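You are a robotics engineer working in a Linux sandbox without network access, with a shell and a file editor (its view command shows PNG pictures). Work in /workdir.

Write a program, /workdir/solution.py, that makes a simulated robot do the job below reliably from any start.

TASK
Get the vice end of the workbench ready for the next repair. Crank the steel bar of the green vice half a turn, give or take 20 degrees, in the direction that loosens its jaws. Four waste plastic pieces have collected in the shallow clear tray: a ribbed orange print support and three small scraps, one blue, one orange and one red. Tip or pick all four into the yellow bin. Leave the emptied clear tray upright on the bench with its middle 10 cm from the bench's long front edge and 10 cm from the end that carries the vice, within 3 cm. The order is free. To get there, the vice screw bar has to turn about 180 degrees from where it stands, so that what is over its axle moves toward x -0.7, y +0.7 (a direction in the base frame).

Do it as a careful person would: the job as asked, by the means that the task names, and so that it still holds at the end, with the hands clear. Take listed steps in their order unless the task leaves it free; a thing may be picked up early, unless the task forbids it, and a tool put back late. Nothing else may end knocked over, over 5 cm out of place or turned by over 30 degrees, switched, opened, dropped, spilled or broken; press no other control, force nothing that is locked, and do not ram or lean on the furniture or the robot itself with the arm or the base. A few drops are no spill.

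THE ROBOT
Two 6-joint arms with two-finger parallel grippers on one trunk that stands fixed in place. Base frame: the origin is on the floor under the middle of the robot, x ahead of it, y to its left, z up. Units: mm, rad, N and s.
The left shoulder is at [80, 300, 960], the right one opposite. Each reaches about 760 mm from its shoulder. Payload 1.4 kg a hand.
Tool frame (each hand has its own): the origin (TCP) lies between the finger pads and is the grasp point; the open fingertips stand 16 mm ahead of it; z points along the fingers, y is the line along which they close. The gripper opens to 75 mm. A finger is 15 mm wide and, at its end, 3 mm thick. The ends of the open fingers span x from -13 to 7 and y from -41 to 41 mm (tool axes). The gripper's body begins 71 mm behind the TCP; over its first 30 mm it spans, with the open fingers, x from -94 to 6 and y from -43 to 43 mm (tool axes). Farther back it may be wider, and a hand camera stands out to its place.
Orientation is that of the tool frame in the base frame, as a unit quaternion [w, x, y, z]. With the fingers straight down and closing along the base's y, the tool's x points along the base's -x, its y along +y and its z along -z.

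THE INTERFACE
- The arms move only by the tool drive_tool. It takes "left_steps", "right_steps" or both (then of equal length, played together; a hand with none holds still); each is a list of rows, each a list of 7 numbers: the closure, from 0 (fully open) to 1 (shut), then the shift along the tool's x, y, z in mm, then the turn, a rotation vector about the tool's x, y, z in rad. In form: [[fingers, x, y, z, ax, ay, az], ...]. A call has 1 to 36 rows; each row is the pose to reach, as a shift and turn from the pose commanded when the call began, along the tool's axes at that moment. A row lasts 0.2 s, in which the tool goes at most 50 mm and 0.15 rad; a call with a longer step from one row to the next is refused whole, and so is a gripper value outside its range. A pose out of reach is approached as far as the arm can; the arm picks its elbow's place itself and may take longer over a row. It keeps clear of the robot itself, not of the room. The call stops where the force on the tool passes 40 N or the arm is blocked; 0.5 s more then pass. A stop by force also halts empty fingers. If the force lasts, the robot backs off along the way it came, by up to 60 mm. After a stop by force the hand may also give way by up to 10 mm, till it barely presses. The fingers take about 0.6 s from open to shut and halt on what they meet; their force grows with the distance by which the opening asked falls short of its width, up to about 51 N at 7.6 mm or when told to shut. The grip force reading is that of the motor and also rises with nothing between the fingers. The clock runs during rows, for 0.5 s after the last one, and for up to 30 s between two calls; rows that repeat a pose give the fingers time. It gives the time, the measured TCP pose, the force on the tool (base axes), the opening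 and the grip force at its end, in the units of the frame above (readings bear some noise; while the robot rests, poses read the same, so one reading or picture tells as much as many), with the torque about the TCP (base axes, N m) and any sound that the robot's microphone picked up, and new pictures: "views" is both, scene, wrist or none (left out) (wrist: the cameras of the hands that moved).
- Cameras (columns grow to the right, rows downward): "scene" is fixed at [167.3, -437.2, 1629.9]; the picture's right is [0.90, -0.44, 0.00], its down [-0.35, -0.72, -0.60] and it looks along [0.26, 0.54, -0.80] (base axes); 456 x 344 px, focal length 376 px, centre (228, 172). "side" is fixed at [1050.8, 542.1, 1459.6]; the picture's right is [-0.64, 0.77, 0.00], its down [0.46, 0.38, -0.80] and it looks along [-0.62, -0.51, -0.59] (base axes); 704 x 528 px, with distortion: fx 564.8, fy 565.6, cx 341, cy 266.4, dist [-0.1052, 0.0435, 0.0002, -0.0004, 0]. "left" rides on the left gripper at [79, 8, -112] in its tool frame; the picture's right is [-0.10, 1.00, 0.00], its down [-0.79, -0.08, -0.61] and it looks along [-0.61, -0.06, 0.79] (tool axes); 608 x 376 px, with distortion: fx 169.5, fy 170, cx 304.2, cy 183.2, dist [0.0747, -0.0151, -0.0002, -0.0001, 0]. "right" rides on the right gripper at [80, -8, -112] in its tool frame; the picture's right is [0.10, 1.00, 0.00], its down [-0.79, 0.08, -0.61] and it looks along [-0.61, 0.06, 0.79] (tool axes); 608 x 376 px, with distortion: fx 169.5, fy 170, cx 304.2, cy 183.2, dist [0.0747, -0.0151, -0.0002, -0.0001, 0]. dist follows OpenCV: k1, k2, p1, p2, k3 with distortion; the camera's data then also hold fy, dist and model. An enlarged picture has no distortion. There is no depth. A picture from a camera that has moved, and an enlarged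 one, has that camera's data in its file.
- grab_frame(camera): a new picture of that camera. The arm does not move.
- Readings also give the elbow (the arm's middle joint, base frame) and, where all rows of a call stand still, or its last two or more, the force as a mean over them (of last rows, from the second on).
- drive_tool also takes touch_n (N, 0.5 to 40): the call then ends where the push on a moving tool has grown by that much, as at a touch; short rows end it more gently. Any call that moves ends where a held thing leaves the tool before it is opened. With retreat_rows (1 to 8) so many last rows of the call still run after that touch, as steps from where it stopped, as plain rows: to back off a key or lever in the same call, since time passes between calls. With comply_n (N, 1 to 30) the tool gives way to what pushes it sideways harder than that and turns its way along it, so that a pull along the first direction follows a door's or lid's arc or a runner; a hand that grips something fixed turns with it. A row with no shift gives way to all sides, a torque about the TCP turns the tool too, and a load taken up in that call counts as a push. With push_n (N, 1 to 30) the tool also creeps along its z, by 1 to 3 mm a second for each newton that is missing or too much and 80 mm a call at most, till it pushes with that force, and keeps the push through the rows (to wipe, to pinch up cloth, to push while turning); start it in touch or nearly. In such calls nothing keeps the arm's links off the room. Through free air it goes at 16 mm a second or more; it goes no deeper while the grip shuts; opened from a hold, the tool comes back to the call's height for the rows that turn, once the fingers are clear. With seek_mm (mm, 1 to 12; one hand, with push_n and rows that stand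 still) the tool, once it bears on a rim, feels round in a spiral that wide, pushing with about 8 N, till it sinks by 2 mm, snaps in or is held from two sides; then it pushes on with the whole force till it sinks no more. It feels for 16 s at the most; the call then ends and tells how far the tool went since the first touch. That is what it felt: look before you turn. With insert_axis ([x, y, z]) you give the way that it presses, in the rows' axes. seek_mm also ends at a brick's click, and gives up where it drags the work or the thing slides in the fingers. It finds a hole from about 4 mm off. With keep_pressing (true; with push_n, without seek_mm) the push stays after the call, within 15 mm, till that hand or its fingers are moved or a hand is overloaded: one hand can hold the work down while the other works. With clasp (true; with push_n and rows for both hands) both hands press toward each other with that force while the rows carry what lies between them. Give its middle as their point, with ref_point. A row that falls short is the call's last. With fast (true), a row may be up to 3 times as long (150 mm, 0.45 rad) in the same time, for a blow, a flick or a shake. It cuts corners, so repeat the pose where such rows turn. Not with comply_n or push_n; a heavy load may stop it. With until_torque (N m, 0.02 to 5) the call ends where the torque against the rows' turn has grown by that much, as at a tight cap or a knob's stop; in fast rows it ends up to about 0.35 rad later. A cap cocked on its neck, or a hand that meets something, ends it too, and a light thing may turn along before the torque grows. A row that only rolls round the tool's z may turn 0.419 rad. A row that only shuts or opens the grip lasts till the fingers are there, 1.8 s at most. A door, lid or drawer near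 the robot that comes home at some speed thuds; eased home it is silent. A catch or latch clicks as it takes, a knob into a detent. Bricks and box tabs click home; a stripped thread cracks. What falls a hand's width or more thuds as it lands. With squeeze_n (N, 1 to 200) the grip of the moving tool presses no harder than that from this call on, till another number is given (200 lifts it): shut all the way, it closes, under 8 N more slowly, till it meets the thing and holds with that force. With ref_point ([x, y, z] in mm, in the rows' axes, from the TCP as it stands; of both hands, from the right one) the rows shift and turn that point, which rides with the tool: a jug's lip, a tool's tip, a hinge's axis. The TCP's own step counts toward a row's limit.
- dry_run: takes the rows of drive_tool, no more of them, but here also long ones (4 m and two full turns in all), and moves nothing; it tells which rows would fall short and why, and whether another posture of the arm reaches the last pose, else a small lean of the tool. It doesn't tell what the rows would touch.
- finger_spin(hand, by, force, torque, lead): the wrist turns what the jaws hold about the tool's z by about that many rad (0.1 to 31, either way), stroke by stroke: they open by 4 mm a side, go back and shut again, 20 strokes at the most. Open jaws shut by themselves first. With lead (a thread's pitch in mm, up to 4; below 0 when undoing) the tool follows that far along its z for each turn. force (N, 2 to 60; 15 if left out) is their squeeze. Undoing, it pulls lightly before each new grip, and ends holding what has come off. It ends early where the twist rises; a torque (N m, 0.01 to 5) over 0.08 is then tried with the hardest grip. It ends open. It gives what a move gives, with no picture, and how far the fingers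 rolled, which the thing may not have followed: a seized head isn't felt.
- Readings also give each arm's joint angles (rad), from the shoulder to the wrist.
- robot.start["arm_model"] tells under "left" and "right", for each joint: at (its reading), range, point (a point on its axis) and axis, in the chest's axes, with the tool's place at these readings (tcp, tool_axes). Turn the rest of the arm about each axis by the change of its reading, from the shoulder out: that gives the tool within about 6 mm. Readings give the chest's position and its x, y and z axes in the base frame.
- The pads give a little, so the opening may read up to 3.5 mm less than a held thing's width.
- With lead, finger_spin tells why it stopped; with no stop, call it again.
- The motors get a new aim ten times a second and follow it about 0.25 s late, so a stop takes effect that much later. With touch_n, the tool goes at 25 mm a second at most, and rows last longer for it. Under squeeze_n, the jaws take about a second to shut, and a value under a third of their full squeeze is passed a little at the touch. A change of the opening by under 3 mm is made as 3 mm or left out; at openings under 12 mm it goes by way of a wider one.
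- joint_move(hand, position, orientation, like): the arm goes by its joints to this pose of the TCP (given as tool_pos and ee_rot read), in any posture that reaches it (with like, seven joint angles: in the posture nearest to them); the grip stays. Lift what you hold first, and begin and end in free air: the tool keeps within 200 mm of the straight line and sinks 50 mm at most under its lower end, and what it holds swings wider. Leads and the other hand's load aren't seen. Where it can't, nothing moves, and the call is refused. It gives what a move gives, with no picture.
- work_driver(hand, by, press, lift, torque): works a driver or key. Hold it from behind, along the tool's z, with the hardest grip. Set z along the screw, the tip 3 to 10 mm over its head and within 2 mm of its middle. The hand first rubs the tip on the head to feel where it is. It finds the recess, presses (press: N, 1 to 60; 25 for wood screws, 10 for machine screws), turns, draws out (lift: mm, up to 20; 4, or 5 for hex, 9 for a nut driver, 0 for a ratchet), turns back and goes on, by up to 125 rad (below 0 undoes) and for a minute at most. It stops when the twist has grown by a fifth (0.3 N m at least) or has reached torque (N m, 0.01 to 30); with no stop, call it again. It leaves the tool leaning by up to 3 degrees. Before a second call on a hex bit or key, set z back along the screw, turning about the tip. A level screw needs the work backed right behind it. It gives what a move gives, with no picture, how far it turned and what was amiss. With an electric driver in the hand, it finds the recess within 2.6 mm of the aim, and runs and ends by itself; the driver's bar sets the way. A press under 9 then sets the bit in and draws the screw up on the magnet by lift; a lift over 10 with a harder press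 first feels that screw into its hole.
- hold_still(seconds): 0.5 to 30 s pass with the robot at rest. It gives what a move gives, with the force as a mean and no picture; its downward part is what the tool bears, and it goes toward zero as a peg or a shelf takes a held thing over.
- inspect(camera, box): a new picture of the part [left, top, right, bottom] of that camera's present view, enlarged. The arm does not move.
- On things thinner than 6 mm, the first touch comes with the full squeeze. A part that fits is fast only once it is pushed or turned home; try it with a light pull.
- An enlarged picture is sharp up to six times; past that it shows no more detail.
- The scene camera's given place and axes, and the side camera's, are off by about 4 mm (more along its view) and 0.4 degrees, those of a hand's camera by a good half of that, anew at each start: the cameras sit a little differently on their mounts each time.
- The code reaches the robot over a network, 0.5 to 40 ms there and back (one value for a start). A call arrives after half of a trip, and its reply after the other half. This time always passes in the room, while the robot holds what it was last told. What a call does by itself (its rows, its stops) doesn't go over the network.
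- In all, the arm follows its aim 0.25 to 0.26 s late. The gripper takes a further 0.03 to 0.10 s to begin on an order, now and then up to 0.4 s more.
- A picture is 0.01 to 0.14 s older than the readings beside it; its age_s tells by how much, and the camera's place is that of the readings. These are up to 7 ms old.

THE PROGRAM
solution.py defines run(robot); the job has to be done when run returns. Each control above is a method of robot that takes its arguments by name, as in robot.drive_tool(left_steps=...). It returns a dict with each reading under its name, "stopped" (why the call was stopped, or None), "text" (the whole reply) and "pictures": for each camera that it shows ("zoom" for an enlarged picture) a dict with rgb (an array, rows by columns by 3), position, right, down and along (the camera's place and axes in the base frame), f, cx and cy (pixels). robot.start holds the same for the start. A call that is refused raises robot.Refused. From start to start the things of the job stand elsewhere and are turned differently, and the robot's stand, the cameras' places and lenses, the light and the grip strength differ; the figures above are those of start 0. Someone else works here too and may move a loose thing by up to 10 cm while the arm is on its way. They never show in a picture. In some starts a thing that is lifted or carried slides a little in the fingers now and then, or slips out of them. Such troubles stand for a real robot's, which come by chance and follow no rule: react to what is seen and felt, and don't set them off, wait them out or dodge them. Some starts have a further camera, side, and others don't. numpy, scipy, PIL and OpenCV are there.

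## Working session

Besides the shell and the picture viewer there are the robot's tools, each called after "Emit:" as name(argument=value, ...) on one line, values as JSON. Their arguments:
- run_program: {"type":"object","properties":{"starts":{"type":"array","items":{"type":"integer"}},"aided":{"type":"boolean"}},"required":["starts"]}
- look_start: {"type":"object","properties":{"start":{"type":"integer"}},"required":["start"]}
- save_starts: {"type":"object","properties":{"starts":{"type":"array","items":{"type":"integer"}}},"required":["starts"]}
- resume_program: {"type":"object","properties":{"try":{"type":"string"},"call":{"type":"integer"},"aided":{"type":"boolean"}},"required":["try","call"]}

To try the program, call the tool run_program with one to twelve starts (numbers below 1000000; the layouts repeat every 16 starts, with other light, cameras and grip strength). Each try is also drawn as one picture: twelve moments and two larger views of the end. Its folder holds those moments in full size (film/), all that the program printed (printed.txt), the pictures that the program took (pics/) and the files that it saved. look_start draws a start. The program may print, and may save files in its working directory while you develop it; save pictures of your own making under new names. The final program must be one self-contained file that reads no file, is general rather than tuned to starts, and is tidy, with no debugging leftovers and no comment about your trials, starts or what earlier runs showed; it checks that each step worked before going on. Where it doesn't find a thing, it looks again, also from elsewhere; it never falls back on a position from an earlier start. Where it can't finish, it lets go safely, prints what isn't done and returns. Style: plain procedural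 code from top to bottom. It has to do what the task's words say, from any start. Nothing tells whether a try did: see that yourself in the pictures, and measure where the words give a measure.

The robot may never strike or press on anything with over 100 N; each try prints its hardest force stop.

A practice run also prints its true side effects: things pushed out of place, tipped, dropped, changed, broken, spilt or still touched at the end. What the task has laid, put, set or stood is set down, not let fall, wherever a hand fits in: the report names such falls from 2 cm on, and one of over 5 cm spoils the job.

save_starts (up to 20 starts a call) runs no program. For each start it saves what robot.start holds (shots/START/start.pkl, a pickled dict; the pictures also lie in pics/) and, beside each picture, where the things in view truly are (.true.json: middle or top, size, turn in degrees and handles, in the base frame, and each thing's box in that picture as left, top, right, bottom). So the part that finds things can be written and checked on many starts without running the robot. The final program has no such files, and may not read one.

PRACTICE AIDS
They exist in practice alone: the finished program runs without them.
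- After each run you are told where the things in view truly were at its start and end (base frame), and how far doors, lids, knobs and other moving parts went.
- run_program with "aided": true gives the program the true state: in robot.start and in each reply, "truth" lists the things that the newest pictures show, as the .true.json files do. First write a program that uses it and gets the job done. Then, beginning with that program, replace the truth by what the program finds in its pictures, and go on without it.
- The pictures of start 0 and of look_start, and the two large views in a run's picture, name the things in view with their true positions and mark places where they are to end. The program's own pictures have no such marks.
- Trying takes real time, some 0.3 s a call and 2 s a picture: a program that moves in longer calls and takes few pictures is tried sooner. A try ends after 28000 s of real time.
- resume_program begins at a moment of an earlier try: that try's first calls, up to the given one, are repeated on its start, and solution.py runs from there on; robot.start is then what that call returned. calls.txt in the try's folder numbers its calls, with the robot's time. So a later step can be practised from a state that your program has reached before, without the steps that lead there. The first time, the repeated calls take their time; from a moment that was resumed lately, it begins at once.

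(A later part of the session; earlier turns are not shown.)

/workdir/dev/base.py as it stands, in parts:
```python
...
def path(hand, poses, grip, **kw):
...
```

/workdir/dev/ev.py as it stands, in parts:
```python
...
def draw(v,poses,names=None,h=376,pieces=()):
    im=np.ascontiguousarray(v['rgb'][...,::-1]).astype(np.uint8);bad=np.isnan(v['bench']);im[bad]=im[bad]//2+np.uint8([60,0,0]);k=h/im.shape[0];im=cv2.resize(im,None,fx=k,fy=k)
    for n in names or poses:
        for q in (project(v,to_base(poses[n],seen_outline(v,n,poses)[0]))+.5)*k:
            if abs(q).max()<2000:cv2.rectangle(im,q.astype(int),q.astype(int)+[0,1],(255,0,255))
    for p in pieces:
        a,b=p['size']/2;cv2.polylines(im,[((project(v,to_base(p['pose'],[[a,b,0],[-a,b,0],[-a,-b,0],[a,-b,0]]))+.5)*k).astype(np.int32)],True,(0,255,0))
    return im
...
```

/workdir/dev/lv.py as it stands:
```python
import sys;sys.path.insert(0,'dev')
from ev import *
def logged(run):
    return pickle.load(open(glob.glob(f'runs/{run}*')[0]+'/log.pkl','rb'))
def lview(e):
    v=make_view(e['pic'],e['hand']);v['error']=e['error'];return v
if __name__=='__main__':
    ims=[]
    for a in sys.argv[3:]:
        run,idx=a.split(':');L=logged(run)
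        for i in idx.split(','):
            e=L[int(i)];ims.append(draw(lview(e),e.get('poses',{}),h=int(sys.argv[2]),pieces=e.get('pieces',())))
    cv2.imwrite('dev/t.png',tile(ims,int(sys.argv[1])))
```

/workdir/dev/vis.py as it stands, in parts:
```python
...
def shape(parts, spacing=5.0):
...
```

Emit:
run_program(starts=[48,49,50,51,52,53,54,55])

```text
start 48: the program ran to its end; ended at 260 s after 149 calls; force stops 0; side effects: none; picture: runs/009_start48/film.png
truly, at the start (base frame, mm): vice screw bar middle [527.0, -195.0, 896.0], turned to -0.0 degrees (shut 0.0, open 200.0); failed print scrap middle [521.0, 40.0, 860.0], turned 135.0 degrees; parts bin middle [640.0, 303.0, 912.0], turned -50.0 degrees; failed print scrap middle [479.0, 83.0, 860.0], turned 135.0 degrees; snapped print support middle [449.0, 53.0, 862.0], turned 135.0 degrees; failed print scrap middle [490.0, 9.0, 860.0], turned 135.0 degrees; clear parts tray middle [484.0, 46.0, 862.0], turned 135.0 degrees; bench light switch middle [388.0, 235.0, 780.0], turned to 12.0 degrees (shut -12.0, open 12.0); vice jaw middle [580.0, -142.0, 920.0], slid to -0.0 (shut 0.0, open 80.0); printed gear middle [707.0, 177.0, 854.0], turned 135.0 degrees; felt applicator middle [693.0, 85.0, 872.0], turned 145.0 degrees; small bolt middle [788.0, 263.0, 854.0], turned -25.0 degrees; scrap tray middle [806.0, -311.0, 870.0], turned 135.0 degrees; spray bottle middle [820.0, -184.0, 985.0], turned -135.0 degrees
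truly, at the end (base frame, mm): vice screw bar middle [525.0, -197.0, 896.0], turned to 179.9 degrees (shut 0.0, open 200.0); failed print scrap middle [645.0, 336.0, 860.0], turned -122.0 degrees; parts bin middle [640.0, 303.0, 912.0], turned -50.0 degrees; failed print scrap middle [616.0, 307.0, 862.0], turned 117.0 degrees; snapped print support middle [595.0, 289.0, 863.0], turned 150.0 degrees; failed print scrap middle [672.0, 342.0, 864.0], turned 51.0 degrees; clear parts tray middle [416.0, 145.0, 862.0], turned 135.0 degrees; vice jaw middle [577.0, -144.0, 920.0], slid to 3.0 (shut 0.0, open 80.0); bench light switch middle [388.0, 235.0, 780.0], turned to 12.0 degrees (shut -12.0, open 12.0); spray bottle middle [820.0, -184.0, 985.0], turned -135.0 degrees; scrap tray middle [806.0, -311.0, 870.0], turned 135.0 degrees; felt applicator middle [693.0, 85.0, 872.0], turned 145.0 degrees; printed gear middle [707.0, 177.0, 854.0], turned 135.0 degrees; spray bottle trigger middle [846.0, -158.0, 1075.0], turned to -0.0 degrees (shut 0.0, open 20.0); bed glue tin middle [774.0, 25.0, 860.0], turned 135.0 degrees
truly, parts that move: vice screw bar turns from 0 (shut) to 200 (open) degrees: -0 at the start, -0 to 179.9 on the way, 179.9 at the end; bench light switch turns from -12 (shut) to 12 (open) degrees: 12 at the start, 12 to 12 on the way, 12 at the end; vice jaw slides from 0 (shut) to 80 (open) mm: -0 at the start, -0 to 3 on the way, 3 at the end; bath dial turns from 0 (shut) to 120 (open) degrees: 0 at the start, 0 to 0 on the way, 0 at the end; spray bottle trigger turns from 0 (shut) to 20 (open) degrees: -0 at the start, -0 to -0 on the way, -0 at the end

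start 49: the program ran to its end; ended at 245 s after 133 calls; force stops 0; side effects: none; picture: runs/009_start49/film.png
truly, at the start (base frame, mm): vice screw bar middle [491.0, -159.0, 896.0], turned to -0.0 degrees (shut 0.0, open 200.0); failed print scrap middle [486.0, 76.0, 860.0], turned 135.0 degrees; parts bin middle [561.0, 343.0, 912.0], turned -75.0 degrees; failed print scrap middle [443.0, 118.0, 860.0], turned 135.0 degrees; snapped print support middle [414.0, 88.0, 862.0], turned 135.0 degrees; failed print scrap middle [455.0, 45.0, 860.0], turned 135.0 degrees; clear parts tray middle [449.0, 81.0, 862.0], turned 135.0 degrees; bench light switch middle [352.0, 270.0, 780.0], turned to 12.0 degrees (shut -12.0, open 12.0); vice jaw middle [544.0, -106.0, 920.0], slid to -0.0 (shut 0.0, open 80.0); scrap tray middle [771.0, -276.0, 870.0], turned 135.0 degrees; printed gear middle [672.0, 212.0, 854.0], turned 135.0 degrees; felt applicator middle [658.0, 120.0, 872.0], turned 145.0 degrees; spray bottle middle [785.0, -148.0, 985.0], turned -135.0 degrees; small bolt middle [752.0, 299.0, 854.0], turned -25.0 degrees
truly, at the end (base frame, mm): vice screw bar middle [489.0, -161.0, 896.0], turned to 180.5 degrees (shut 0.0, open 200.0); failed print scrap middle [492.0, 310.0, 861.0], turned -167.0 degrees; parts bin middle [561.0, 343.0, 912.0], turned -75.0 degrees; failed print scrap middle [487.0, 269.0, 860.0], turned -174.0 degrees; snapped print support middle [510.0, 329.0, 863.0], turned 178.0 degrees; failed print scrap middle [472.0, 327.0, 860.0], turned -11.0 degrees; clear parts tray middle [384.0, 183.0, 862.0], turned 136.0 degrees; vice jaw middle [542.0, -108.0, 920.0], slid to 3.0 (shut 0.0, open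 80.0); bench light switch middle [352.0, 270.0, 780.0], turned to 12.0 degrees (shut -12.0, open 12.0); spray bottle middle [785.0, -148.0, 985.0], turned -135.0 degrees; scrap tray middle [771.0, -276.0, 870.0], turned 135.0 degrees; felt applicator middle [658.0, 120.0, 872.0], turned 145.0 degrees; printed gear middle [672.0, 212.0, 854.0], turned 135.0 degrees; spray bottle trigger middle [811.0, -123.0, 1075.0], turned to -0.0 degrees (shut 0.0, open 20.0); bed glue tin middle [739.0, 60.0, 860.0], turned 135.0 degrees
truly, parts that move: vice screw bar turns from 0 (shut) to 200 (open) degrees: -0 at the start, -0 to 180.5 on the way, 180.5 at the end; bench light switch turns from -12 (shut) to 12 (open) degrees: 12 at the start, 12 to 12 on the way, 12 at the end; vice jaw slides from 0 (shut) to 80 (open) mm: -0 at the start, -0 to 3 on the way, 3 at the end; spray bottle trigger turns from 0 (shut) to 20 (open) degrees: -0 at the start, -0 to -0 on the way, -0 at the end; bath dial turns from 0 (shut) to 120 (open) degrees: 0 at the start, 0 to 0 on the way, 0 at the end

start 50: the program ran to its end; ended at 351 s after 200 calls; force stops 0; side effects: none; picture: runs/009_start50/film.png
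truly, at the start (base frame, mm): vice screw bar middle [527.0, -265.0, 896.0], turned to -0.0 degrees (shut 0.0, open 200.0); failed print scrap middle [521.0, -30.0, 860.0], turned 135.0 degrees; parts bin middle [629.0, 272.0, 912.0], turned 34.0 degrees; failed print scrap middle [479.0, 12.0, 860.0], turned 135.0 degrees; snapped print support middle [449.0, -18.0, 862.0], turned 135.0 degrees; failed print scrap middle [490.0, -62.0, 860.0], turned 135.0 degrees; clear parts tray middle [484.0, -25.0, 862.0], turned 135.0 degrees; workbench top [983.0, 375.0, 850.0], turned 135.0 degrees; bench light switch middle [388.0, 164.0, 780.0], turned to 12.0 degrees (shut -12.0, open 12.0); vice jaw middle [580.0, -212.0, 920.0], slid to -0.0 (shut 0.0, open 80.0); printed gear middle [707.0, 106.0, 854.0], turned 135.0 degrees; small bolt middle [788.0, 193.0, 854.0], turned -25.0 degrees; felt applicator middle [693.0, 14.0, 872.0], turned 145.0 degrees; scrap tray middle [806.0, -382.0, 870.0], turned 135.0 degrees; spray bottle middle [820.0, -255.0, 985.0], turned -135.0 degrees
truly, at the end (base frame, mm): vice screw bar middle [525.0, -267.0, 896.0], turned to 179.1 degrees (shut 0.0, open 200.0); failed print scrap middle [650.0, 259.0, 861.0], turned 125.0 degrees; parts bin middle [629.0, 272.0, 912.0], turned 34.0 degrees; failed print scrap middle [629.0, 275.0, 860.0], turned -122.0 degrees; snapped print support middle [660.0, 282.0, 863.0], turned 109.0 degrees; failed print scrap middle [626.0, 233.0, 860.0], turned -35.0 degrees; clear parts tray middle [425.0, 91.0, 862.0], turned 133.0 degrees; workbench top [983.0, 375.0, 850.0], turned 135.0 degrees; vice jaw middle [577.0, -215.0, 920.0], slid to 3.0 (shut 0.0, open 80.0); bench light switch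 middle [388.0, 164.0, 780.0], turned to 12.0 degrees (shut -12.0, open 12.0); felt applicator middle [693.0, 14.0, 872.0], turned 145.0 degrees; printed gear middle [707.0, 106.0, 854.0], turned 135.0 degrees; spray bottle middle [820.0, -255.0, 985.0], turned -135.0 degrees; scrap tray middle [806.0, -382.0, 870.0], turned 135.0 degrees; spray bottle trigger middle [846.0, -229.0, 1075.0], turned to -0.0 degrees (shut 0.0, open 20.0); bed glue tin middle [774.0, -46.0, 860.0], turned 135.0 degrees
truly, parts that move: vice screw bar turns from 0 (shut) to 200 (open) degrees: -0 at the start, -0 to 179.1 on the way, 179.1 at the end; bench light switch turns from -12 (shut) to 12 (open) degrees: 12 at the start, 12 to 12 on the way, 12 at the end; vice jaw slides from 0 (shut) to 80 (open) mm: -0 at the start, -0 to 3 on the way, 3 at the end; spray bottle trigger turns from 0 (shut) to 20 (open) degrees: -0 at the start, -0 to -0 on the way, -0 at the end; bath dial turns from 0 (shut) to 120 (open) degrees: 0 at the start, 0 to 0 on the way, 0 at the end
Not done: the tray is not at its place

start 51: the program ran to its end; ended at 242 s after 129 calls; force stops 0; side effects: none; picture: runs/009_start51/film.png
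truly, at the start (base frame, mm): vice screw bar middle [527.0, -195.0, 896.0], turned to -0.0 degrees (shut 0.0, open 200.0); failed print scrap middle [521.0, 40.0, 860.0], turned 135.0 degrees; parts bin middle [588.0, 327.0, 912.0], turned 147.0 degrees; failed print scrap middle [479.0, 83.0, 860.0], turned 135.0 degrees; snapped print support middle [449.0, 53.0, 862.0], turned 135.0 degrees; failed print scrap middle [490.0, 9.0, 860.0], turned 135.0 degrees; clear parts tray middle [484.0, 46.0, 862.0], turned 135.0 degrees; workbench top [983.0, 445.0, 850.0], turned 135.0 degrees; bench light switch middle [388.0, 235.0, 780.0], turned to 12.0 degrees (shut -12.0, open 12.0); vice jaw middle [580.0, -142.0, 920.0], slid to -0.0 (shut 0.0, open 80.0); failed print scrap middle [782.0, -311.0, 860.0], turned -150.0 degrees; scrap tray middle [806.0, -311.0, 870.0], turned 135.0 degrees; printed gear middle [707.0, 177.0, 854.0], turned 135.0 degrees; spray bottle middle [820.0, -184.0, 985.0], turned -135.0 degrees; felt applicator middle [693.0, 85.0, 872.0], turned 145.0 degrees
truly, at the end (base frame, mm): vice screw bar middle [524.0, -197.0, 896.0], turned to 185.9 degrees (shut 0.0, open 200.0); failed print scrap middle [594.0, 369.0, 861.0], turned -106.0 degrees; parts bin middle [588.0, 327.0, 912.0], turned 146.0 degrees; failed print scrap middle [638.0, 408.0, 860.0], turned -76.0 degrees; snapped print support middle [630.0, 370.0, 862.0], turned 55.0 degrees; failed print scrap middle [573.0, 327.0, 863.0], turned 15.0 degrees; clear parts tray middle [405.0, 158.0, 862.0], turned 135.0 degrees; workbench top [983.0, 445.0, 850.0], turned 135.0 degrees; vice jaw middle [577.0, -144.0, 920.0], slid to 3.1 (shut 0.0, open 80.0); bench light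 switch middle [388.0, 235.0, 780.0], turned to 12.0 degrees (shut -12.0, open 12.0); failed print scrap middle [782.0, -311.0, 860.0], turned -150.0 degrees; spray bottle middle [820.0, -184.0, 985.0], turned -135.0 degrees; scrap tray middle [806.0, -311.0, 870.0], turned 135.0 degrees; felt applicator middle [693.0, 85.0, 872.0], turned 145.0 degrees; spray bottle trigger middle [846.0, -158.0, 1075.0], turned to -0.0 degrees (shut 0.0, open 20.0); printed gear middle [707.0, 177.0, 854.0], turned 135.0 degrees
truly, parts that move: vice screw bar turns from 0 (shut) to 200 (open) degrees: -0 at the start, -0 to 185.9 on the way, 185.9 at the end; bench light switch turns from -12 (shut) to 12 (open) degrees: 12 at the start, 12 to 12 on the way, 12 at the end; vice jaw slides from 0 (shut) to 80 (open) mm: -0 at the start, -0 to 3.1 on the way, 3.1 at the end; bath dial turns from 0 (shut) to 120 (open) degrees: 0 at the start, 0 to 0 on the way, 0 at the end; spray bottle trigger turns from 0 (shut) to 20 (open) degrees: -0 at the start, -0 to -0 on the way, -0 at the end

start 52: the program ran to its end; ended at 351 s after 244 calls; force stops 0; side effects: none; picture: runs/009_start52/film.png
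truly, at the start (base frame, mm): vice screw bar middle [491.0, -159.0, 896.0], turned to -0.0 degrees (shut 0.0, open 200.0); failed print scrap middle [486.0, 76.0, 860.0], turned 135.0 degrees; parts bin middle [556.0, 362.0, 912.0], turned 141.0 degrees; failed print scrap middle [443.0, 118.0, 860.0], turned 135.0 degrees; snapped print support middle [414.0, 88.0, 862.0], turned 135.0 degrees; failed print scrap middle [455.0, 45.0, 860.0], turned 135.0 degrees; clear parts tray middle [449.0, 81.0, 862.0], turned 135.0 degrees; workbench top [948.0, 481.0, 850.0], turned 135.0 degrees; bench light switch middle [352.0, 270.0, 780.0], turned to 12.0 degrees (shut -12.0, open 12.0); vice jaw middle [544.0, -106.0, 920.0], slid to -0.0 (shut 0.0, open 80.0); failed print scrap middle [747.0, -276.0, 860.0], turned -150.0 degrees; scrap tray middle [771.0, -276.0, 870.0], turned 135.0 degrees; printed gear middle [672.0, 212.0, 854.0], turned 135.0 degrees; felt applicator middle [658.0, 120.0, 872.0], turned 145.0 degrees; spray bottle middle [785.0, -148.0, 985.0], turned -135.0 degrees; small bolt middle [752.0, 299.0, 854.0], turned -25.0 degrees
truly, at the end (base frame, mm): vice screw bar middle [489.0, -161.0, 896.0], turned to 182.9 degrees (shut 0.0, open 200.0); failed print scrap middle [407.0, 175.0, 861.0], turned 120.0 degrees; parts bin middle [556.0, 362.0, 912.0], turned 141.0 degrees; failed print scrap middle [376.0, 226.0, 860.0], turned 133.0 degrees; snapped print support middle [346.0, 197.0, 862.0], turned 137.0 degrees; failed print scrap middle [564.0, 396.0, 860.0], turned 135.0 degrees; clear parts tray middle [376.0, 189.0, 862.0], turned 140.0 degrees; workbench top [948.0, 481.0, 850.0], turned 135.0 degrees; vice jaw middle [542.0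, -109.0, 920.0], slid to 3.0 (shut 0.0, open 80.0); bench light switch middle [352.0, 270.0, 780.0], turned to 12.0 degrees (shut -12.0, open 12.0); failed print scrap middle [747.0, -276.0, 860.0], turned -150.0 degrees; spray bottle middle [785.0, -148.0, 985.0], turned -135.0 degrees; scrap tray middle [771.0, -276.0, 870.0], turned 135.0 degrees; felt applicator middle [658.0, 120.0, 872.0], turned 145.0 degrees; printed gear middle [672.0, 212.0, 854.0], turned 135.0 degrees; spray bottle trigger middle [811.0, -123.0, 1075.0], turned to -0.0 degrees (shut 0.0, open 20.0)
truly, parts that move: vice screw bar turns from 0 (shut) to 200 (open) degrees: -0 at the start, -0 to 182.9 on the way, 182.9 at the end; bench light switch turns from -12 (shut) to 12 (open) degrees: 12 at the start, 12 to 12 on the way, 12 at the end; vice jaw slides from 0 (shut) to 80 (open) mm: -0 at the start, -0 to 3 on the way, 3 at the end; spray bottle trigger turns from 0 (shut) to 20 (open) degrees: -0 at the start, -0 to -0 on the way, -0 at the end
Not done: these pieces are not in the bin: orange, orange, blue

start 53: the program ran to its end; ended at 228 s after 120 calls; force stops 0; side effects: none; picture: runs/009_start53/film.png
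truly, at the start (base frame, mm): vice screw bar middle [562.0, -159.0, 896.0], turned to -0.0 degrees (shut 0.0, open 200.0); failed print scrap middle [556.0, 76.0, 860.0], turned 135.0 degrees; parts bin middle [617.0, 333.0, 912.0], turned -7.0 degrees; failed print scrap middle [514.0, 118.0, 860.0], turned 135.0 degrees; snapped print support middle [484.0, 88.0, 862.0], turned 135.0 degrees; failed print scrap middle [525.0, 45.0, 860.0], turned 135.0 degrees; clear parts tray middle [520.0, 81.0, 862.0], turned 135.0 degrees; workbench top [1018.0, 481.0, 850.0], turned 135.0 degrees; bench light switch middle [423.0, 270.0, 780.0], turned to 12.0 degrees (shut -12.0, open 12.0); vice jaw middle [615.0, -106.0, 920.0], slid to -0.0 (shut 0.0, open 80.0); printed gear middle [742.0, 212.0, 854.0], turned 135.0 degrees; felt applicator middle [728.0, 120.0, 872.0], turned 145.0 degrees; small bolt middle [823.0, 299.0, 854.0], turned -25.0 degrees; failed print scrap middle [817.0, -276.0, 860.0], turned -150.0 degrees; scrap tray middle [841.0, -276.0, 870.0], turned 135.0 degrees
truly, at the end (base frame, mm): vice screw bar middle [560.0, -161.0, 896.0], turned to 183.9 degrees (shut 0.0, open 200.0); failed print scrap middle [649.0, 280.0, 860.0], turned 2.0 degrees; parts bin middle [617.0, 333.0, 912.0], turned -7.0 degrees; failed print scrap middle [572.0, 308.0, 862.0], turned -7.0 degrees; snapped print support middle [621.0, 289.0, 862.0], turned 105.0 degrees; failed print scrap middle [650.0, 336.0, 860.0], turned -170.0 degrees; clear parts tray middle [450.0, 182.0, 862.0], turned 134.0 degrees; workbench top [1018.0, 481.0, 850.0], turned 135.0 degrees; vice jaw middle [613.0, -109.0, 920.0], slid to 3.1 (shut 0.0, open 80.0); bench light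 switch middle [423.0, 270.0, 780.0], turned to 12.0 degrees (shut -12.0, open 12.0); failed print scrap middle [817.0, -276.0, 860.0], turned -150.0 degrees; spray bottle middle [856.0, -148.0, 985.0], turned -135.0 degrees; scrap tray middle [841.0, -276.0, 870.0], turned 135.0 degrees; felt applicator middle [728.0, 120.0, 872.0], turned 145.0 degrees; spray bottle trigger middle [882.0, -123.0, 1075.0], turned to -0.0 degrees (shut 0.0, open 20.0); printed gear middle [742.0, 212.0, 854.0], turned 135.0 degrees
truly, parts that move: vice screw bar turns from 0 (shut) to 200 (open) degrees: -0 at the start, -0 to 183.9 on the way, 183.9 at the end; bench light switch turns from -12 (shut) to 12 (open) degrees: 12 at the start, 12 to 12 on the way, 12 at the end; vice jaw slides from 0 (shut) to 80 (open) mm: -0 at the start, -0 to 3.1 on the way, 3.1 at the end; bath dial turns from 0 (shut) to 120 (open) degrees: 0 at the start, 0 to 0 on the way, 0 at the end; spray bottle trigger turns from 0 (shut) to 20 (open) degrees: -0 at the start, -0 to -0 on the way, -0 at the end

start 54: the program ran to its end; ended at 358 s after 206 calls; force stops 0; side effects: none; picture: runs/009_start54/film.png
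truly, at the start (base frame, mm): vice screw bar middle [527.0, -265.0, 896.0], turned to -0.0 degrees (shut 0.0, open 200.0); failed print scrap middle [521.0, -30.0, 860.0], turned 135.0 degrees; parts bin middle [571.0, 234.0, 912.0], turned -2.0 degrees; failed print scrap middle [479.0, 12.0, 860.0], turned 135.0 degrees; snapped print support middle [449.0, -18.0, 862.0], turned 135.0 degrees; failed print scrap middle [490.0, -62.0, 860.0], turned 135.0 degrees; clear parts tray middle [484.0, -25.0, 862.0], turned 135.0 degrees; workbench top [983.0, 375.0, 850.0], turned 135.0 degrees; bench light switch middle [388.0, 164.0, 780.0], turned to 12.0 degrees (shut -12.0, open 12.0); vice jaw middle [580.0, -212.0, 920.0], slid to -0.0 (shut 0.0, open 80.0); printed gear middle [707.0, 106.0, 854.0], turned 135.0 degrees; failed print scrap middle [782.0, -382.0, 860.0], turned -150.0 degrees; small bolt middle [788.0, 193.0, 854.0], turned -25.0 degrees; felt applicator middle [693.0, 14.0, 872.0], turned 145.0 degrees; scrap tray middle [806.0, -382.0, 870.0], turned 135.0 degrees; spray bottle middle [820.0, -255.0, 985.0], turned -135.0 degrees
truly, at the end (base frame, mm): vice screw bar middle [525.0, -267.0, 896.0], turned to 177.1 degrees (shut 0.0, open 200.0); failed print scrap middle [529.0, 259.0, 860.0], turned 166.0 degrees; parts bin middle [571.0, 234.0, 912.0], turned -2.0 degrees; failed print scrap middle [555.0, 313.0, 862.0], turned -136.0 degrees; snapped print support middle [573.0, 223.0, 862.0], turned -170.0 degrees; failed print scrap middle [574.0, 252.0, 860.0], turned 165.0 degrees; clear parts tray middle [430.0, 88.0, 862.0], turned 133.0 degrees; workbench top [983.0, 375.0, 850.0], turned 135.0 degrees; vice jaw middle [577.0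, -215.0, 920.0], slid to 3.0 (shut 0.0, open 80.0); bench light switch middle [388.0, 164.0, 780.0], turned to 12.0 degrees (shut -12.0, open 12.0); felt applicator middle [693.0, 14.0, 872.0], turned 145.0 degrees; failed print scrap middle [782.0, -382.0, 860.0], turned -150.0 degrees; printed gear middle [707.0, 106.0, 854.0], turned 135.0 degrees; spray bottle middle [820.0, -255.0, 985.0], turned -135.0 degrees; scrap tray middle [806.0, -382.0, 870.0], turned 135.0 degrees; spray bottle trigger middle [846.0, -229.0, 1075.0], turned to -0.0 degrees (shut 0.0, open 20.0)
truly, parts that move: vice screw bar turns from 0 (shut) to 200 (open) degrees: -0 at the start, -0 to 180.3 on the way, 177.1 at the end; bench light switch turns from -12 (shut) to 12 (open) degrees: 12 at the start, 12 to 12 on the way, 12 at the end; vice jaw slides from 0 (shut) to 80 (open) mm: -0 at the start, -0 to 3 on the way, 3 at the end; bath dial turns from 0 (shut) to 120 (open) degrees: 0 at the start, 0 to 0 on the way, 0 at the end; spray bottle trigger turns from 0 (shut) to 20 (open) degrees: -0 at the start, -0 to -0 on the way, -0 at the end
Not done: the tray is not at its place

start 55: the program ran to its end; ended at 278 s after 158 calls; force stops 0; side effects: none; picture: runs/009_start55/film.png
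truly, at the start (base frame, mm): vice screw bar middle [527.0, -265.0, 896.0], turned to -0.0 degrees (shut 0.0, open 200.0); failed print scrap middle [521.0, -30.0, 860.0], turned 135.0 degrees; parts bin middle [549.0, 196.0, 912.0], turned -95.0 degrees; failed print scrap middle [479.0, 12.0, 860.0], turned 135.0 degrees; snapped print support middle [449.0, -18.0, 862.0], turned 135.0 degrees; failed print scrap middle [490.0, -62.0, 860.0], turned 135.0 degrees; clear parts tray middle [484.0, -25.0, 862.0], turned 135.0 degrees; workbench top [983.0, 375.0, 850.0], turned 135.0 degrees; bench light switch middle [388.0, 164.0, 780.0], turned to 12.0 degrees (shut -12.0, open 12.0); vice jaw middle [580.0, -212.0, 920.0], slid to -0.0 (shut 0.0, open 80.0); failed print scrap middle [782.0, -382.0, 860.0], turned -150.0 degrees; scrap tray middle [806.0, -382.0, 870.0], turned 135.0 degrees; spray bottle middle [820.0, -255.0, 985.0], turned -135.0 degrees; felt applicator middle [693.0, 14.0, 872.0], turned 145.0 degrees; printed gear middle [707.0, 106.0, 854.0], turned 135.0 degrees
truly, at the end (base frame, mm): vice screw bar middle [525.0, -267.0, 896.0], turned to 180.5 degrees (shut 0.0, open 200.0); failed print scrap middle [483.0, 209.0, 860.0], turned -5.0 degrees; parts bin middle [549.0, 196.0, 912.0], turned -95.0 degrees; failed print scrap middle [495.0, 179.0, 862.0], turned -171.0 degrees; snapped print support middle [531.0, 143.0, 863.0], turned -4.0 degrees; failed print scrap middle [462.0, 208.0, 864.0], turned 30.0 degrees; clear parts tray middle [409.0, 68.0, 862.0], turned 165.0 degrees; workbench top [983.0, 375.0, 850.0], turned 135.0 degrees; vice jaw middle [577.0, -215.0, 920.0], slid to 3.0 (shut 0.0, open 80.0); bench light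 switch middle [388.0, 164.0, 780.0], turned to 12.0 degrees (shut -12.0, open 12.0); failed print scrap middle [782.0, -382.0, 860.0], turned -150.0 degrees; spray bottle middle [820.0, -255.0, 985.0], turned -135.0 degrees; scrap tray middle [806.0, -382.0, 870.0], turned 135.0 degrees; felt applicator middle [693.0, 14.0, 872.0], turned 145.0 degrees; printed gear middle [707.0, 106.0, 854.0], turned 135.0 degrees; spray bottle trigger middle [846.0, -229.0, 1075.0], turned to -0.0 degrees (shut 0.0, open 20.0)
truly, parts that move: vice screw bar turns from 0 (shut) to 200 (open) degrees: -0 at the start, -0 to 180.5 on the way, 180.5 at the end; bench light switch turns from -12 (shut) to 12 (open) degrees: 12 at the start, 12 to 12 on the way, 12 at the end; vice jaw slides from 0 (shut) to 80 (open) mm: -0 at the start, -0 to 3 on the way, 3 at the end; bath dial turns from 0 (shut) to 120 (open) degrees: 0 at the start, 0 to 0 on the way, 0 at the end; spray bottle trigger turns from 0 (shut) to 20 (open) degrees: -0 at the start, -0 to -0 on the way, -0 at the end
```

```bash
cd /workdir && cut -c1-200 runs/009_start52/notes.txt | sed -n '28,75p'; echo ......; cut -c1-200 runs/009_start50/notes.txt | awk '/plan_tray_goal/{f=1} f' | head -60
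```

```text
   36.1 l 7 [ 555.  390. 1020.] err [-3.5  2.5  9.7] 1.3 F [-5.2, -1.1, -1.6] op 17.3   
   37.0 l 1 [ 555.  390. 1020.] err [-0.3 -0.2  2.6] 0.4 F [-2.3, -0.2, 0.4] op 17.3   
   43.1 l 27 [555. 390. 917.] err [ 1.9 -0.5 -1. ] 0.6 F [2.2, 0.5, 1.6] op 17.3   
   44.2 l 1 [557. 389. 916.] err [ 0.6  0.3 -0.4] 0.3 F [2.2, 0.6, 0.9] op 31.3 {'squeeze_n': 15}  
   46.2 l 6 [ 555.  390. 1020.] err [-1.5 -0.2 -0.3] 0.5 F [-5.9, -0.7, -2.8] op 31.3   
put_in_bin -> True 5.1s
   48.9 l 10 [ 396.  111. 1020.] err [ 1.6 -2.7 -5.6] 0.7 F [4.4, -2.2, 2.2] op 31.3   
LOOK 6 left [-0.3  3.2  4.1 -1.6 -0.7  1.4] {'bin': 0.43, 'tray': 1.0} {'bench': 0.79, 'vice': 0.46, 'bin': 0.82, 'tray': 0.98} bin [550.8 370.1 842.4 140.9] tray [450.8  84.5 842.4 136.9] 0.9s
  pieces o[415.  93.][19. 38.] o[444. 123.][16. 20.] b[489.  82.][14. 19.]
plan_pick [410.   97.2 863.1] pitch 20 y [0.7 0.7 0. ] (np.float64(39.22524642944336),) 0.1s
   51.2 l 3 [ 410.   97. 1020.] err [-1.1  3.8  4.5] 1.0 F [-4.3, 1.9, -3.3] op 39.4   
   52.7 l 4 [410.  97. 908.] err [ 1.9 -3.3  7.2] 0.8 F [0.6, 0.6, 1.5] op 39.4   
LOOK 7 left [ 0.1  3.6  3.6 -1.4 -0.6  1.7] {'tray': 0.96} {'bench': 0.32, 'vice': 0.39, 'bin': 0.0, 'tray': 0.87} bin [550.8 370.1 842.4 140.9] tray [455.4  85.  842.4 136.6] 0.1s
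  pieces o[417.  92.][19. 38.] o[448. 123.][16. 20.]
plan_pick [412.7  96.7 863.1] pitch 20 y [0.7 0.7 0. ] (np.float64(39.4420223236084),) 0.1s
   54.2 l 3 [413.  97. 903.] err [-1.3 -1.  -0.5] 0.6 F [0.6, 0.9, 1.0] op 39.4   
   57.6 l 13 [413.  97. 854.] err [ 0.1 -0.8 17.2] 0.4 F [2.4, -0.8, 11.9] op 39.4   
   58.7 l 2 [413.  96. 864.] err [-0.2 -1.   6.7] 0.6 F [-1.7, 1.6, 14.5] op 39.4   
   59.6 l 1 [413.  95. 883.] err [  0.1  -0.1 -11.5] 0.0 F [-2.2, 2.3, 8.2] op 39.4   
lower_to_touch -> 8.43053644609165 0.0s
   60.8 l 2 [413.  95. 907.] err [ -2.2   1.4 -20. ] 1.8 F [-1.9, 1.8, -2.1] op 39.4   
   61.7 l 1 [413.  95. 907.] err [-0.2  0.5 -5.4] 0.8 F [0.3, 0.4, -1.8] op 39.4   
pick -> False 0.3s
   63.2 l 4 [ 412.   95. 1020.] err [-0.2  1.9  8.5] 1.4 F [1.7, -1.0, 1.5] op 39.4   
   64.5 l 3 [ 403.  114. 1020.] err [-0.3 -3.  -4.6] 0.7 F [4.9, -3.3, 1.5] op 39.4   
LOOK 8 left [-0.1  6.   4.6 -2.9  0.1  0.8] {'bin': 0.47, 'tray': 1.0} {'bench': 0.95, 'vice': 0.39, 'bin': 0.99, 'tray': 0.98} bin [546.8 370.8 842.4 141. ] tray [450.6  84.4 842.4 136.9] 0.8s
  pieces o[415.  93.][19. 39.] o[444. 124.][16. 20.] o[675. 128.][25. 38.]OUT0.56 b[489.  82.][14. 19.]
plan_pick [410.5  97.1 863.1] pitch 20 y [0.7 0.7 0. ] (np.float64(39.28512954711914),) 0.1s
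   66.8 l 3 [ 410.   97. 1020.] err [0.3 5.2 4.8] 1.4 F [-3.8, 3.0, -2.4] op 39.4   
   68.3 l 4 [410.  97. 908.] err [ 2.5 -2.1  5.8] 0.9 F [0.7, 0.0, 1.9] op 39.4   
LOOK 9 left [ 0.2  6.   5.1 -3.2 -0.   0.7] {'tray': 0.92} {'bench': 0.55, 'vice': 0.09, 'bin': 0.0, 'tray': 0.85} bin [546.8 370.8 842.4 141. ] tray [456.2  83.7 842.4 136.5] 0.1s
  pieces o[420.  91.][20. 39.] o[449. 122.][17. 20.]
plan_pick [415.   95.4 863.1] pitch 20 y [0.7 0.7 0. ] (np.float64(39.58419418334961),) 0.1s
   69.8 l 3 [415.  95. 903.] err [-3.9  0.6 -4.3] 0.8 F [-2.8, 1.7, -0.4] op 39.4   
   71.0 l 2 [415.  95. 903.] err [-1.4 -0.2 -3.4] 0.6 F [-1.1, 1.0, -0.7] op 39.4   
   74.1 l 12 [415.  95. 854.] err [ 3.6 -2.9 19.7] 1.2 F [2.5, -1.7, 10.6] op 39.4   
   75.2 l 2 [419.  93. 867.] err [ 0.  -0.5  6.6] 0.6 F [1.2, -0.3, 13.9] op 39.4   
   76.2 l 1 [419.  92. 885.] err [  0.3   0.3 -11.5] 0.2 F [-2.5, 1.9, 5.8] op 39.4   
lower_to_touch -> 10.834512204409407 0.0s
   77.3 l 2 [419.  92. 909.] err [ -3.5   1.9 -20.4] 2.1 F [-1.7, 1.2, -2.6] op 39.4   
   78.2 l 1 [419.  92. 909.] err [-0.4  0.4 -1.6] 0.1 F [1.2, -0.6, -1.7] op 39.4   
pick -> False 0.3s
   79.7 l 4 [ 419.   93. 1020.] err [0.4 1.3 9.7] 1.4 F [-3.5, 2.8, -3.0] op 39.4   
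   81.1 l 3 [ 404.  112. 1020.] err [ 1.1 -4.7 -4.6] 1.1 F [7.6, -4.6, 3.7] op 39.4   
LOOK 10 left [-1.3  7.4  4.3 -3.4 -0.   0.9] {'bin': 0.47, 'tray': 0.99} {'bench': 0.92, 'vice': 0.37, 'bin': 0.98, 'tray': 0.98} bin [544.5 371.2 842.4 141. ] tray [450.8  84.5 842.4 137.2] 0.8s
  pieces o[415.  93.][19. 39.] o[444. 123.][16. 20.] b[489.  81.][13. 19.]
plan_pick [410.5  96.9 863.1] pitch 20 y [0.7 0.7 0. ] (np.float64(38.98013687133789),) 0.1s
   83.3 l 3 [ 410.   97. 1020.] err [-1.1  4.8  4.1] 1.3 F [-1.9, 0.7, -0.4] op 39.4   
......
plan_tray_goal -> [417.2  75.8 853.2   2.4] 0.2s
plan_tray_grip [463.4 -51.3 873.9] pitch 20 y [0.7 0.7 0. ] () 0.1s
  167.8 l 3 [ 463.  -51. 1031.] err [ -2.    1.1 -12. ] 1.8 F [4.5, -3.5, 1.6] op 34.6   
  168.8 l 1 [ 463.  -51. 1031.] err [-1.1  0.3 -1.2] 0.4 F [-0.3, -0.1, -1.2] op 34.6   
  170.3 l 4 [463. -51. 929.] err [ 1.3 -3.7 14.2] 1.9 F [-5.2, 5.2, -1.6] op 34.6   
  171.3 l 1 [463. -51. 929.] err [-1.9  0.6 -8.8] 1.0 F [1.0, -1.5, 0.2] op 34.6   
LOOK 16 left [3.4 1.2 1.6 1.1 1.4 2.3] {'tray': 1.0} {'bench': 0.68, 'vice': 0.43, 'bin': 0.0, 'tray': 0.86} bin [627.6 274.9 853.2  33.8] tray [508.5 -18.1 853.2 135. ] 0.1s
  172.5 l 2 [467. -51. 924.] err [-1.  -1.8  1.3] 0.2 F [2.9, -3.3, 1.8] op 34.6   
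  176.5 l 16 [467. -51. 865.] err [ 1.  -0.1 10. ] 0.6 F [5.8, -6.4, 6.1] op 34.4   
  177.4 l 1 [468. -51. 882.] err [ 0.1  0.2 -6.7] 0.1 F [-2.9, 1.6, 0.1] op 34.4   
lower_to_touch -> 1.2642019516690652 0.0s
  179.8 l 1 [468. -51. 875.] err [2.4 0.5 4.3] 0.3 F [-1.7, 1.6, 1.1] op 2.3 {'squeeze_n': 30}  
  183.2 l 13 [379.  43. 888.] err [-0.7 -0.3 -8.6] 1.0 F [2.8, -3.8, -0.7] op 2.3   
  184.2 l 1 [379.  43. 888.] err [-1.6  2.3 -2. ] 0.4 F [-0.5, -0.5, -0.8] op 2.3   
  185.7 l 4 [379.  43. 872.] err [ 1.9 -0.3  9.9] 0.7 F [-1.1, -0.6, 1.2] op 2.3   
  186.7 l 1 [381.  43. 889.] err [-2.6  1.4 -7.6] 0.7 F [-0.5, -1.0, -1.8] op 2.3   
lower_to_touch -> 0.39999999999997726 0.0s
  187.8 l 1 [378.  45. 882.] err [ 1.  -0.8  0.4] 0.4 F [1.4, -1.4, -0.3] op 22.3 {'squeeze_n': 15}  
  189.3 l 4 [379.  44. 927.] err [ 0.1  0.3 -4.4] 0.2 F [1.0, 0.3, -3.0] op 22.3   
  190.9 l 4 [ 379.   44. 1031.] err [-0.2  1.2 10.1] 1.1 F [-4.2, 3.5, -3.2] op 22.3   
  192.2 l 3 [ 460.   17. 1031.] err [-1.3 -5.4  0.8] 0.8 F [-5.0, 3.3, -2.6] op 22.3   
LOOK 17 left [ 2.1 -0.   1.2  0.6  1.   2.1] {'bin': 0.27, 'tray': 0.26} {'bench': 0.98, 'vice': 0.69, 'bin': 0.94} bin [626.4 274.8 853.2  33.6] tray [508.5 -18.1 853.2 135. ] 1.1s
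  pieces
plan_tray_goal -> [417.2  75.8 853.2   2.4] 0.2s
plan_tray_grip [466.6 -51.2 873.9] pitch 20 y [0.7 0.7 0. ] () 0.1s
  194.9 l 2 [ 467.  -51. 1031.] err [ 3.9  4.8 -2.2] 1.5 F [1.3, -0.4, -0.3] op 34.4   
  196.4 l 4 [467. -51. 929.] err [ 0.5  0.7 -5.1] 0.5 F [3.5, -2.8, 0.3] op 34.4   
LOOK 18 left [ 3.2  2.5 -0.2  1.   0.9  2.3] {'tray': 0.34} {'bench': 0.72, 'vice': 0.44, 'bin': 0.0} bin [626.4 274.8 853.2  33.6] tray [508.5 -18.1 853.2 135. ] 0.4s
  197.8 l 1 [467. -51. 924.] err [-0.6  0.6  2.1] 0.4 F [-1.6, 1.8, -0.2] op 34.4   
  201.8 l 16 [467. -51. 865.] err [-1.5 -0.4  5.3] 0.3 F [8.2, -6.4, 4.5] op 34.4   
  202.7 l 1 [465. -52. 873.] err [ 0.   0.1 -2.4] 0.0 F [5.8, -4.7, 2.5] op 34.4   
lower_to_touch -> -3.601213771136031 0.0s
  204.9 l 1 [465. -51. 870.] err [ 0.5 -1.5  0. ] 0.5 F [-0.8, -0.9, 0.0] op 0.0 {'squeeze_n': 30}  
  208.3 l 13 [374.  41. 879.] err [-1.3 -0.  -5.9] 0.9 F [3.7, -3.4, -1.5] op 0.0   
  209.2 l 1 [374.  41. 879.] err [ 0.2 -0.1 -1.1] 0.3 F [2.5, -2.3, 0.0] op 0.0   
  210.8 l 4 [374.  41. 863.] err [ 1.8 -1.8  9.3] 1.3 F [0.5, -1.7, 1.2] op 0.0   
  211.7 l 1 [376.  39. 879.] err [-1.7  1.4 -6.7] 0.5 F [-3.4, 2.5, -0.3] op 0.0   
lower_to_touch -> 0.20000000000004547 0.0s
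  212.8 l 1 [374.  41. 873.] err [-1.1 -0.2  0.2] 0.4 F [-3.0, 1.5, -0.8] op 22.0 {'squeeze_n': 15}  
  214.4 l 4 [373.  40. 918.] err [-1.2  1.7 -5.6] 0.5 F [0.2, -0.5, -1.9] op 22.0   
  216.0 l 4 [ 372.   42. 1031.] err [ 1.2 -0.5  9.6] 1.4 F [-6.7, 5.5, -5.8] op 22.0   
  217.3 l 3 [ 460.   17. 1031.] err [-0.  -2.9  1.1] 0.6 F [-10.1, 6.9, -5.7] op 22.0   
LOOK 19 left [2.5 0.4 0.6 0.4 1.  2.1] {'bin': 0.29, 'tray': 0.23} {'bench': 0.98, 'vice': 0.73, 'bin': 1.0} bin [624.8 274.4 853.2  33.6] tray [508.5 -18.1 853.2 135. ] 1.1s
  pieces
plan_tray_goal -> [417.2  75.8 853.2   2.4] 0.2s
plan_tray_grip [466.6 -51.2 873.9] pitch 20 y [0.7 0.7 0. ] () 0.1s
  220.1 l 2 [ 467.  -51. 1031.] err [1.7 2.3 1.7] 1.3 F [-3.0, 2.1, 0.3] op 34.0   
  221.6 l 4 [467. -51. 929.] err [-0.8  3.1 -1.5] 0.3 F [-3.4, 1.5, 0.9] op 34.0   
LOOK 20 left [ 3.6  2.4 -0.2  0.7  0.9  2.3] {'tray': 0.33} {'bench': 0.78, 'vice': 0.52, 'bin': 0.0} bin [624.8 274.4 853.2  33.6] tray [508.5 -18.1 853.2 135. ] 0.4s
  223.2 l 2 [467. -51. 924.] err [ 2.5  1.4 -0.4] 0.3 F [-4.6, 4.0, -1.1] op 34.0   
  226.9 l 15 [467. -51. 865.] err [-2.3  1.8  5. ] 0.6 F [5.4, -3.3, 5.2] op 34.0   
  227.8 l 1 [464. -49. 873.] err [-0.2 -0.1 -2.6] 0.0 F [4.9, -2.2, 3.5] op 33.8   
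lower_to_touch -> -3.7782394716685985 0.0s
  229.8 l 1 [464. -49. 870.] err [-0.6 -2.8 -0.6] 0.9 F [-4.4, 5.4, 0.3] op 0.0 {'squeeze_n': 30}  
  233.2 l 13 [372.  42. 879.] err [-3.  -2.2 -9.4] 1.4 F [5.0, -4.2, 0.3] op 0.0   
  234.1 l 1 [372.  42. 879.] err [0.2 0.2 0.1] 0.5 F [1.4, -2.8, -0.4] op 0.0   
  235.8 l 5 [372.  42. 863.] err [ 3.1 -0.7  9.2] 1.1 F [0.9, -1.3, 1.1] op 0.0   
  236.8 l 1 [375.  41. 878.] err [-2.3  2.2 -7.2] 0.8 F [-1.8, 1.1, -0.8] op 0.0   
lower_to_touch -> -0.3000000000000682 0.0s
  237.9 l 1 [373.  43. 871.] err [-0.3  0.1  0.4] 0.2 F [-2.9, 1.5, -1.2] op 22.0 {'squeeze_n': 15}  
```

```bash
cd /workdir && for s in 48 49 50 51 52 53 54 55; do grep SURVEY runs/009_start$s/notes.txt | sed 's/array//g' | cut -c1-260; grep "^lower_to" runs/009_start$s/notes.txt | awk '{printf "%.1f ", $3}'; echo; done; python dev/lv.py 2 420 009_start52:0,1,2,3
```

```text
SURVEY 3 [ 1.9 11.2 -7.4  4.   4.2 -2.4] ('vice', ([ 568.6, -146. ,  850.6,   45.5])) ('bin', ([635.1, 306.1, 850.6, 310.3])) ('bench', ([271.1, 148.6, 850.6,  45.3])) ('tray', ([475.1,  48.9, 850.6, 138. ])) 2.9s
-1.5 -2.5 -1.8 -4.2 2.0 -0.8 
SURVEY 3 [-3.2 -4.2  4.1 -0.2 -4.5  1.1] ('vice', ([ 538.9, -118.1,  850.7,   45.1])) ('bin', ([561.1, 338.3, 850.7, 285.1])) ('bench', ([241.6, 180.1, 850.7,  44.8])) ('tray', ([445.3,  78. , 850.7, 132. ])) 3.1s
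0.5 0.2 1.0 0.2 0.2 -1.7 -0.8 -0.9 
SURVEY 3 [ 1.8 -0.6  4.7  0.4  0.3  2.3] ('vice', ([ 577.5, -219.4,  853.2,   45.8])) ('bin', ([628.3, 275.8, 853.2,  33.8])) ('bench', ([275.8,  73.6, 853.2,  45.9])) ('tray', ([486.1, -23.4, 853.2, 138. ])) 2.8s
0.7 1.3 2.4 1.0 1.3 0.4 -3.6 0.2 -3.8 -0.3 -4.3 -0.9 -4.8 -0.4 -4.7 0.9 
SURVEY 3 [-2.9 -2.3 -1.5  0.5  1.6  0.9] ('vice', ([ 574.5, -154.8,  846.7,   45.2])) ('bin', ([588.6, 322. , 846.7, 146.9])) ('bench', ([264.6, 154.3, 846.7,  45. ])) ('tray', ([480.4,  41. , 846.7, 132. ])) 2.8s
2.8 5.0 2.8 5.3 4.4 -1.6 
SURVEY 3 [-4.8  2.1 -0.5 -1.7 -2.6  0.5] ('vice', ([ 542.2, -104.2,  842.4,   45.7])) ('bin', ([555.5, 372.2, 842.4, 141.2])) ('bench', ([235.9, 186.5, 842.4,  45.3])) ('tray', ([451.9,  92.8, 842.4, 138. ])) 2.6s
6.1 8.4 10.8 10.3 10.1 10.7 10.1 10.1 10.1 9.6 9.5 9.3 9.6 9.6 7.0 -2.5 4.3 -1.3 
SURVEY 3 [ 1.   1.6 -4.6  1.6  3.   1.8] ('vice', ([ 608.8, -115.2,  850.9,   45.3])) ('bin', ([616.7, 330.6, 850.9, 353.5])) ('bench', ([310.5, 180.4, 850.9,  45.2])) ('tray', ([520.3,  80. , 850.9, 132. ])) 2.6s
1.1 3.9 5.7 1.4 2.8 1.4 
SURVEY 3 [-7.9 -1.1  0.6 -1.4  1.2 -1.2] ('vice', ([ 570.8, -220.4,  848.4,   45.4])) ('bin', ([568.1, 232.4, 848.4,  -2. ])) ('bench', ([273.8,  76.5, 848.4,  45.1])) ('tray', ([477.7, -24.3, 848.4, 138. ])) 3.3s
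0.7 2.5 3.0 3.5 3.7 -0.2 0.2 -0.1 -1.5 1.4 -2.6 0.6 -3.2 -1.5 -4.7 0.9 
SURVEY 3 [-6.1  1.1  0.6 -0.5 -1.1  1. ] ('vice', ([ 566.5, -226.2,  850.4,   44.8])) ('bin', ([544. , 190.6, 850.4, 264.6])) ('bench', ([270.6,  74.3, 850.4,  44.7])) ('tray', ([480.1, -28.6, 850.4, 138. ])) 3.2s
1.4 1.7 9.4 -1.8 6.2 3.8 0.6 0.7 0.7 
```

View /workdir/dev/t.png

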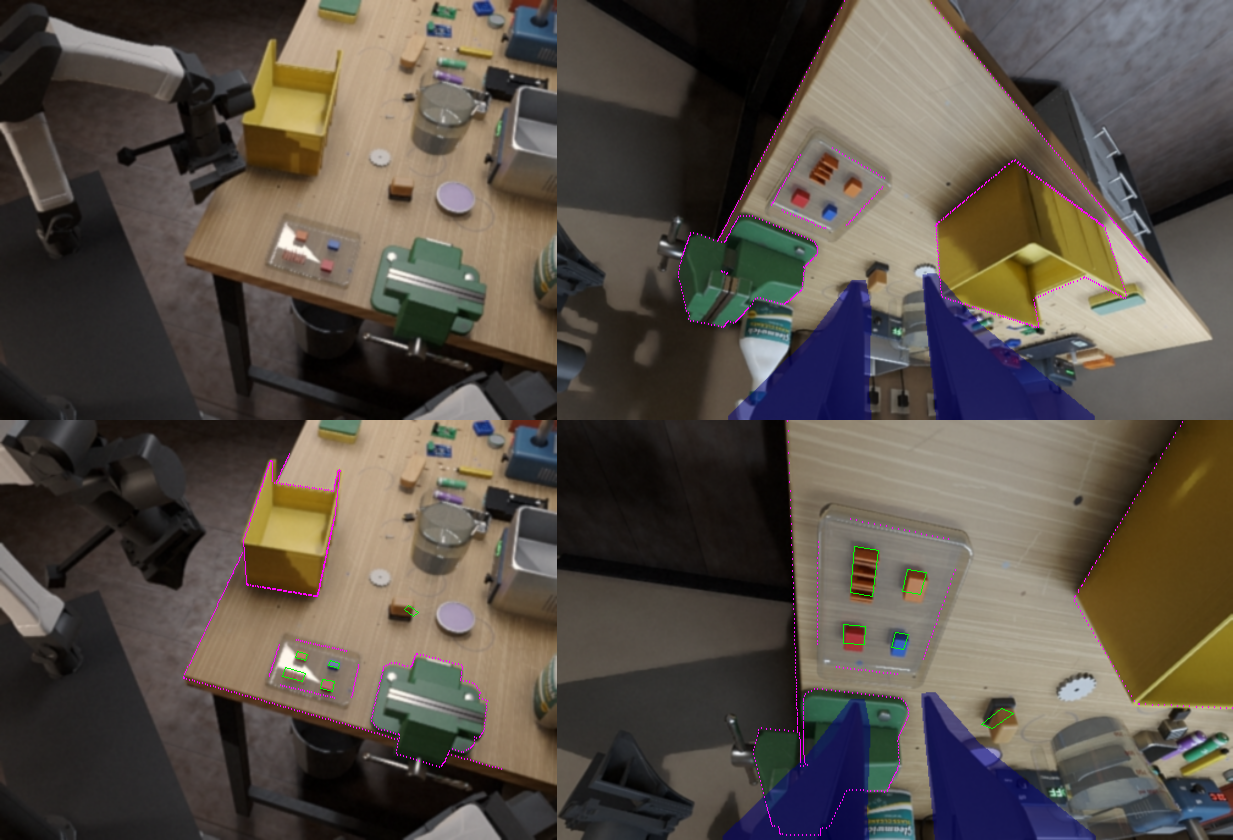

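```bash
cd /workdir && cat > dev/z.py <<'EOF'
import sys;sys.path.insert(0,'dev')
from lv import *
L=logged('009_start52')
e=L[1];v=lview(e)
im=draw(v,e['poses'],h=900)
b=np.nan_to_num(v['bench']);b=cv2.resize(np.uint8(np.clip(b*60,0,255)),im.shape[1::-1])
cv2.imwrite('dev/t.png',np.hstack([im[:620,250:900],cv2.cvtColor(b,cv2.COLOR_GRAY2BGR)[:620,250:900]]))
print(v['rgb'].shape)
for r in (20,100,200):
    row=v['rgb'][r];c=np.argmax(np.nan_to_num(v['bench'][r])>1.2)
    print(r,c,np.round(v['bench'][r,c-6:c+26:2],2))
EOF
python dev/z.py
```

```text
(378, 608, 3)
20 2 []
100 207 [0.1 0.2 0.7 1.4 1.5 1.5 1.7 2.2 2.4 2.3 2.3 2.3 2.3 2.3 2.4 2.4]
200 2 []
```

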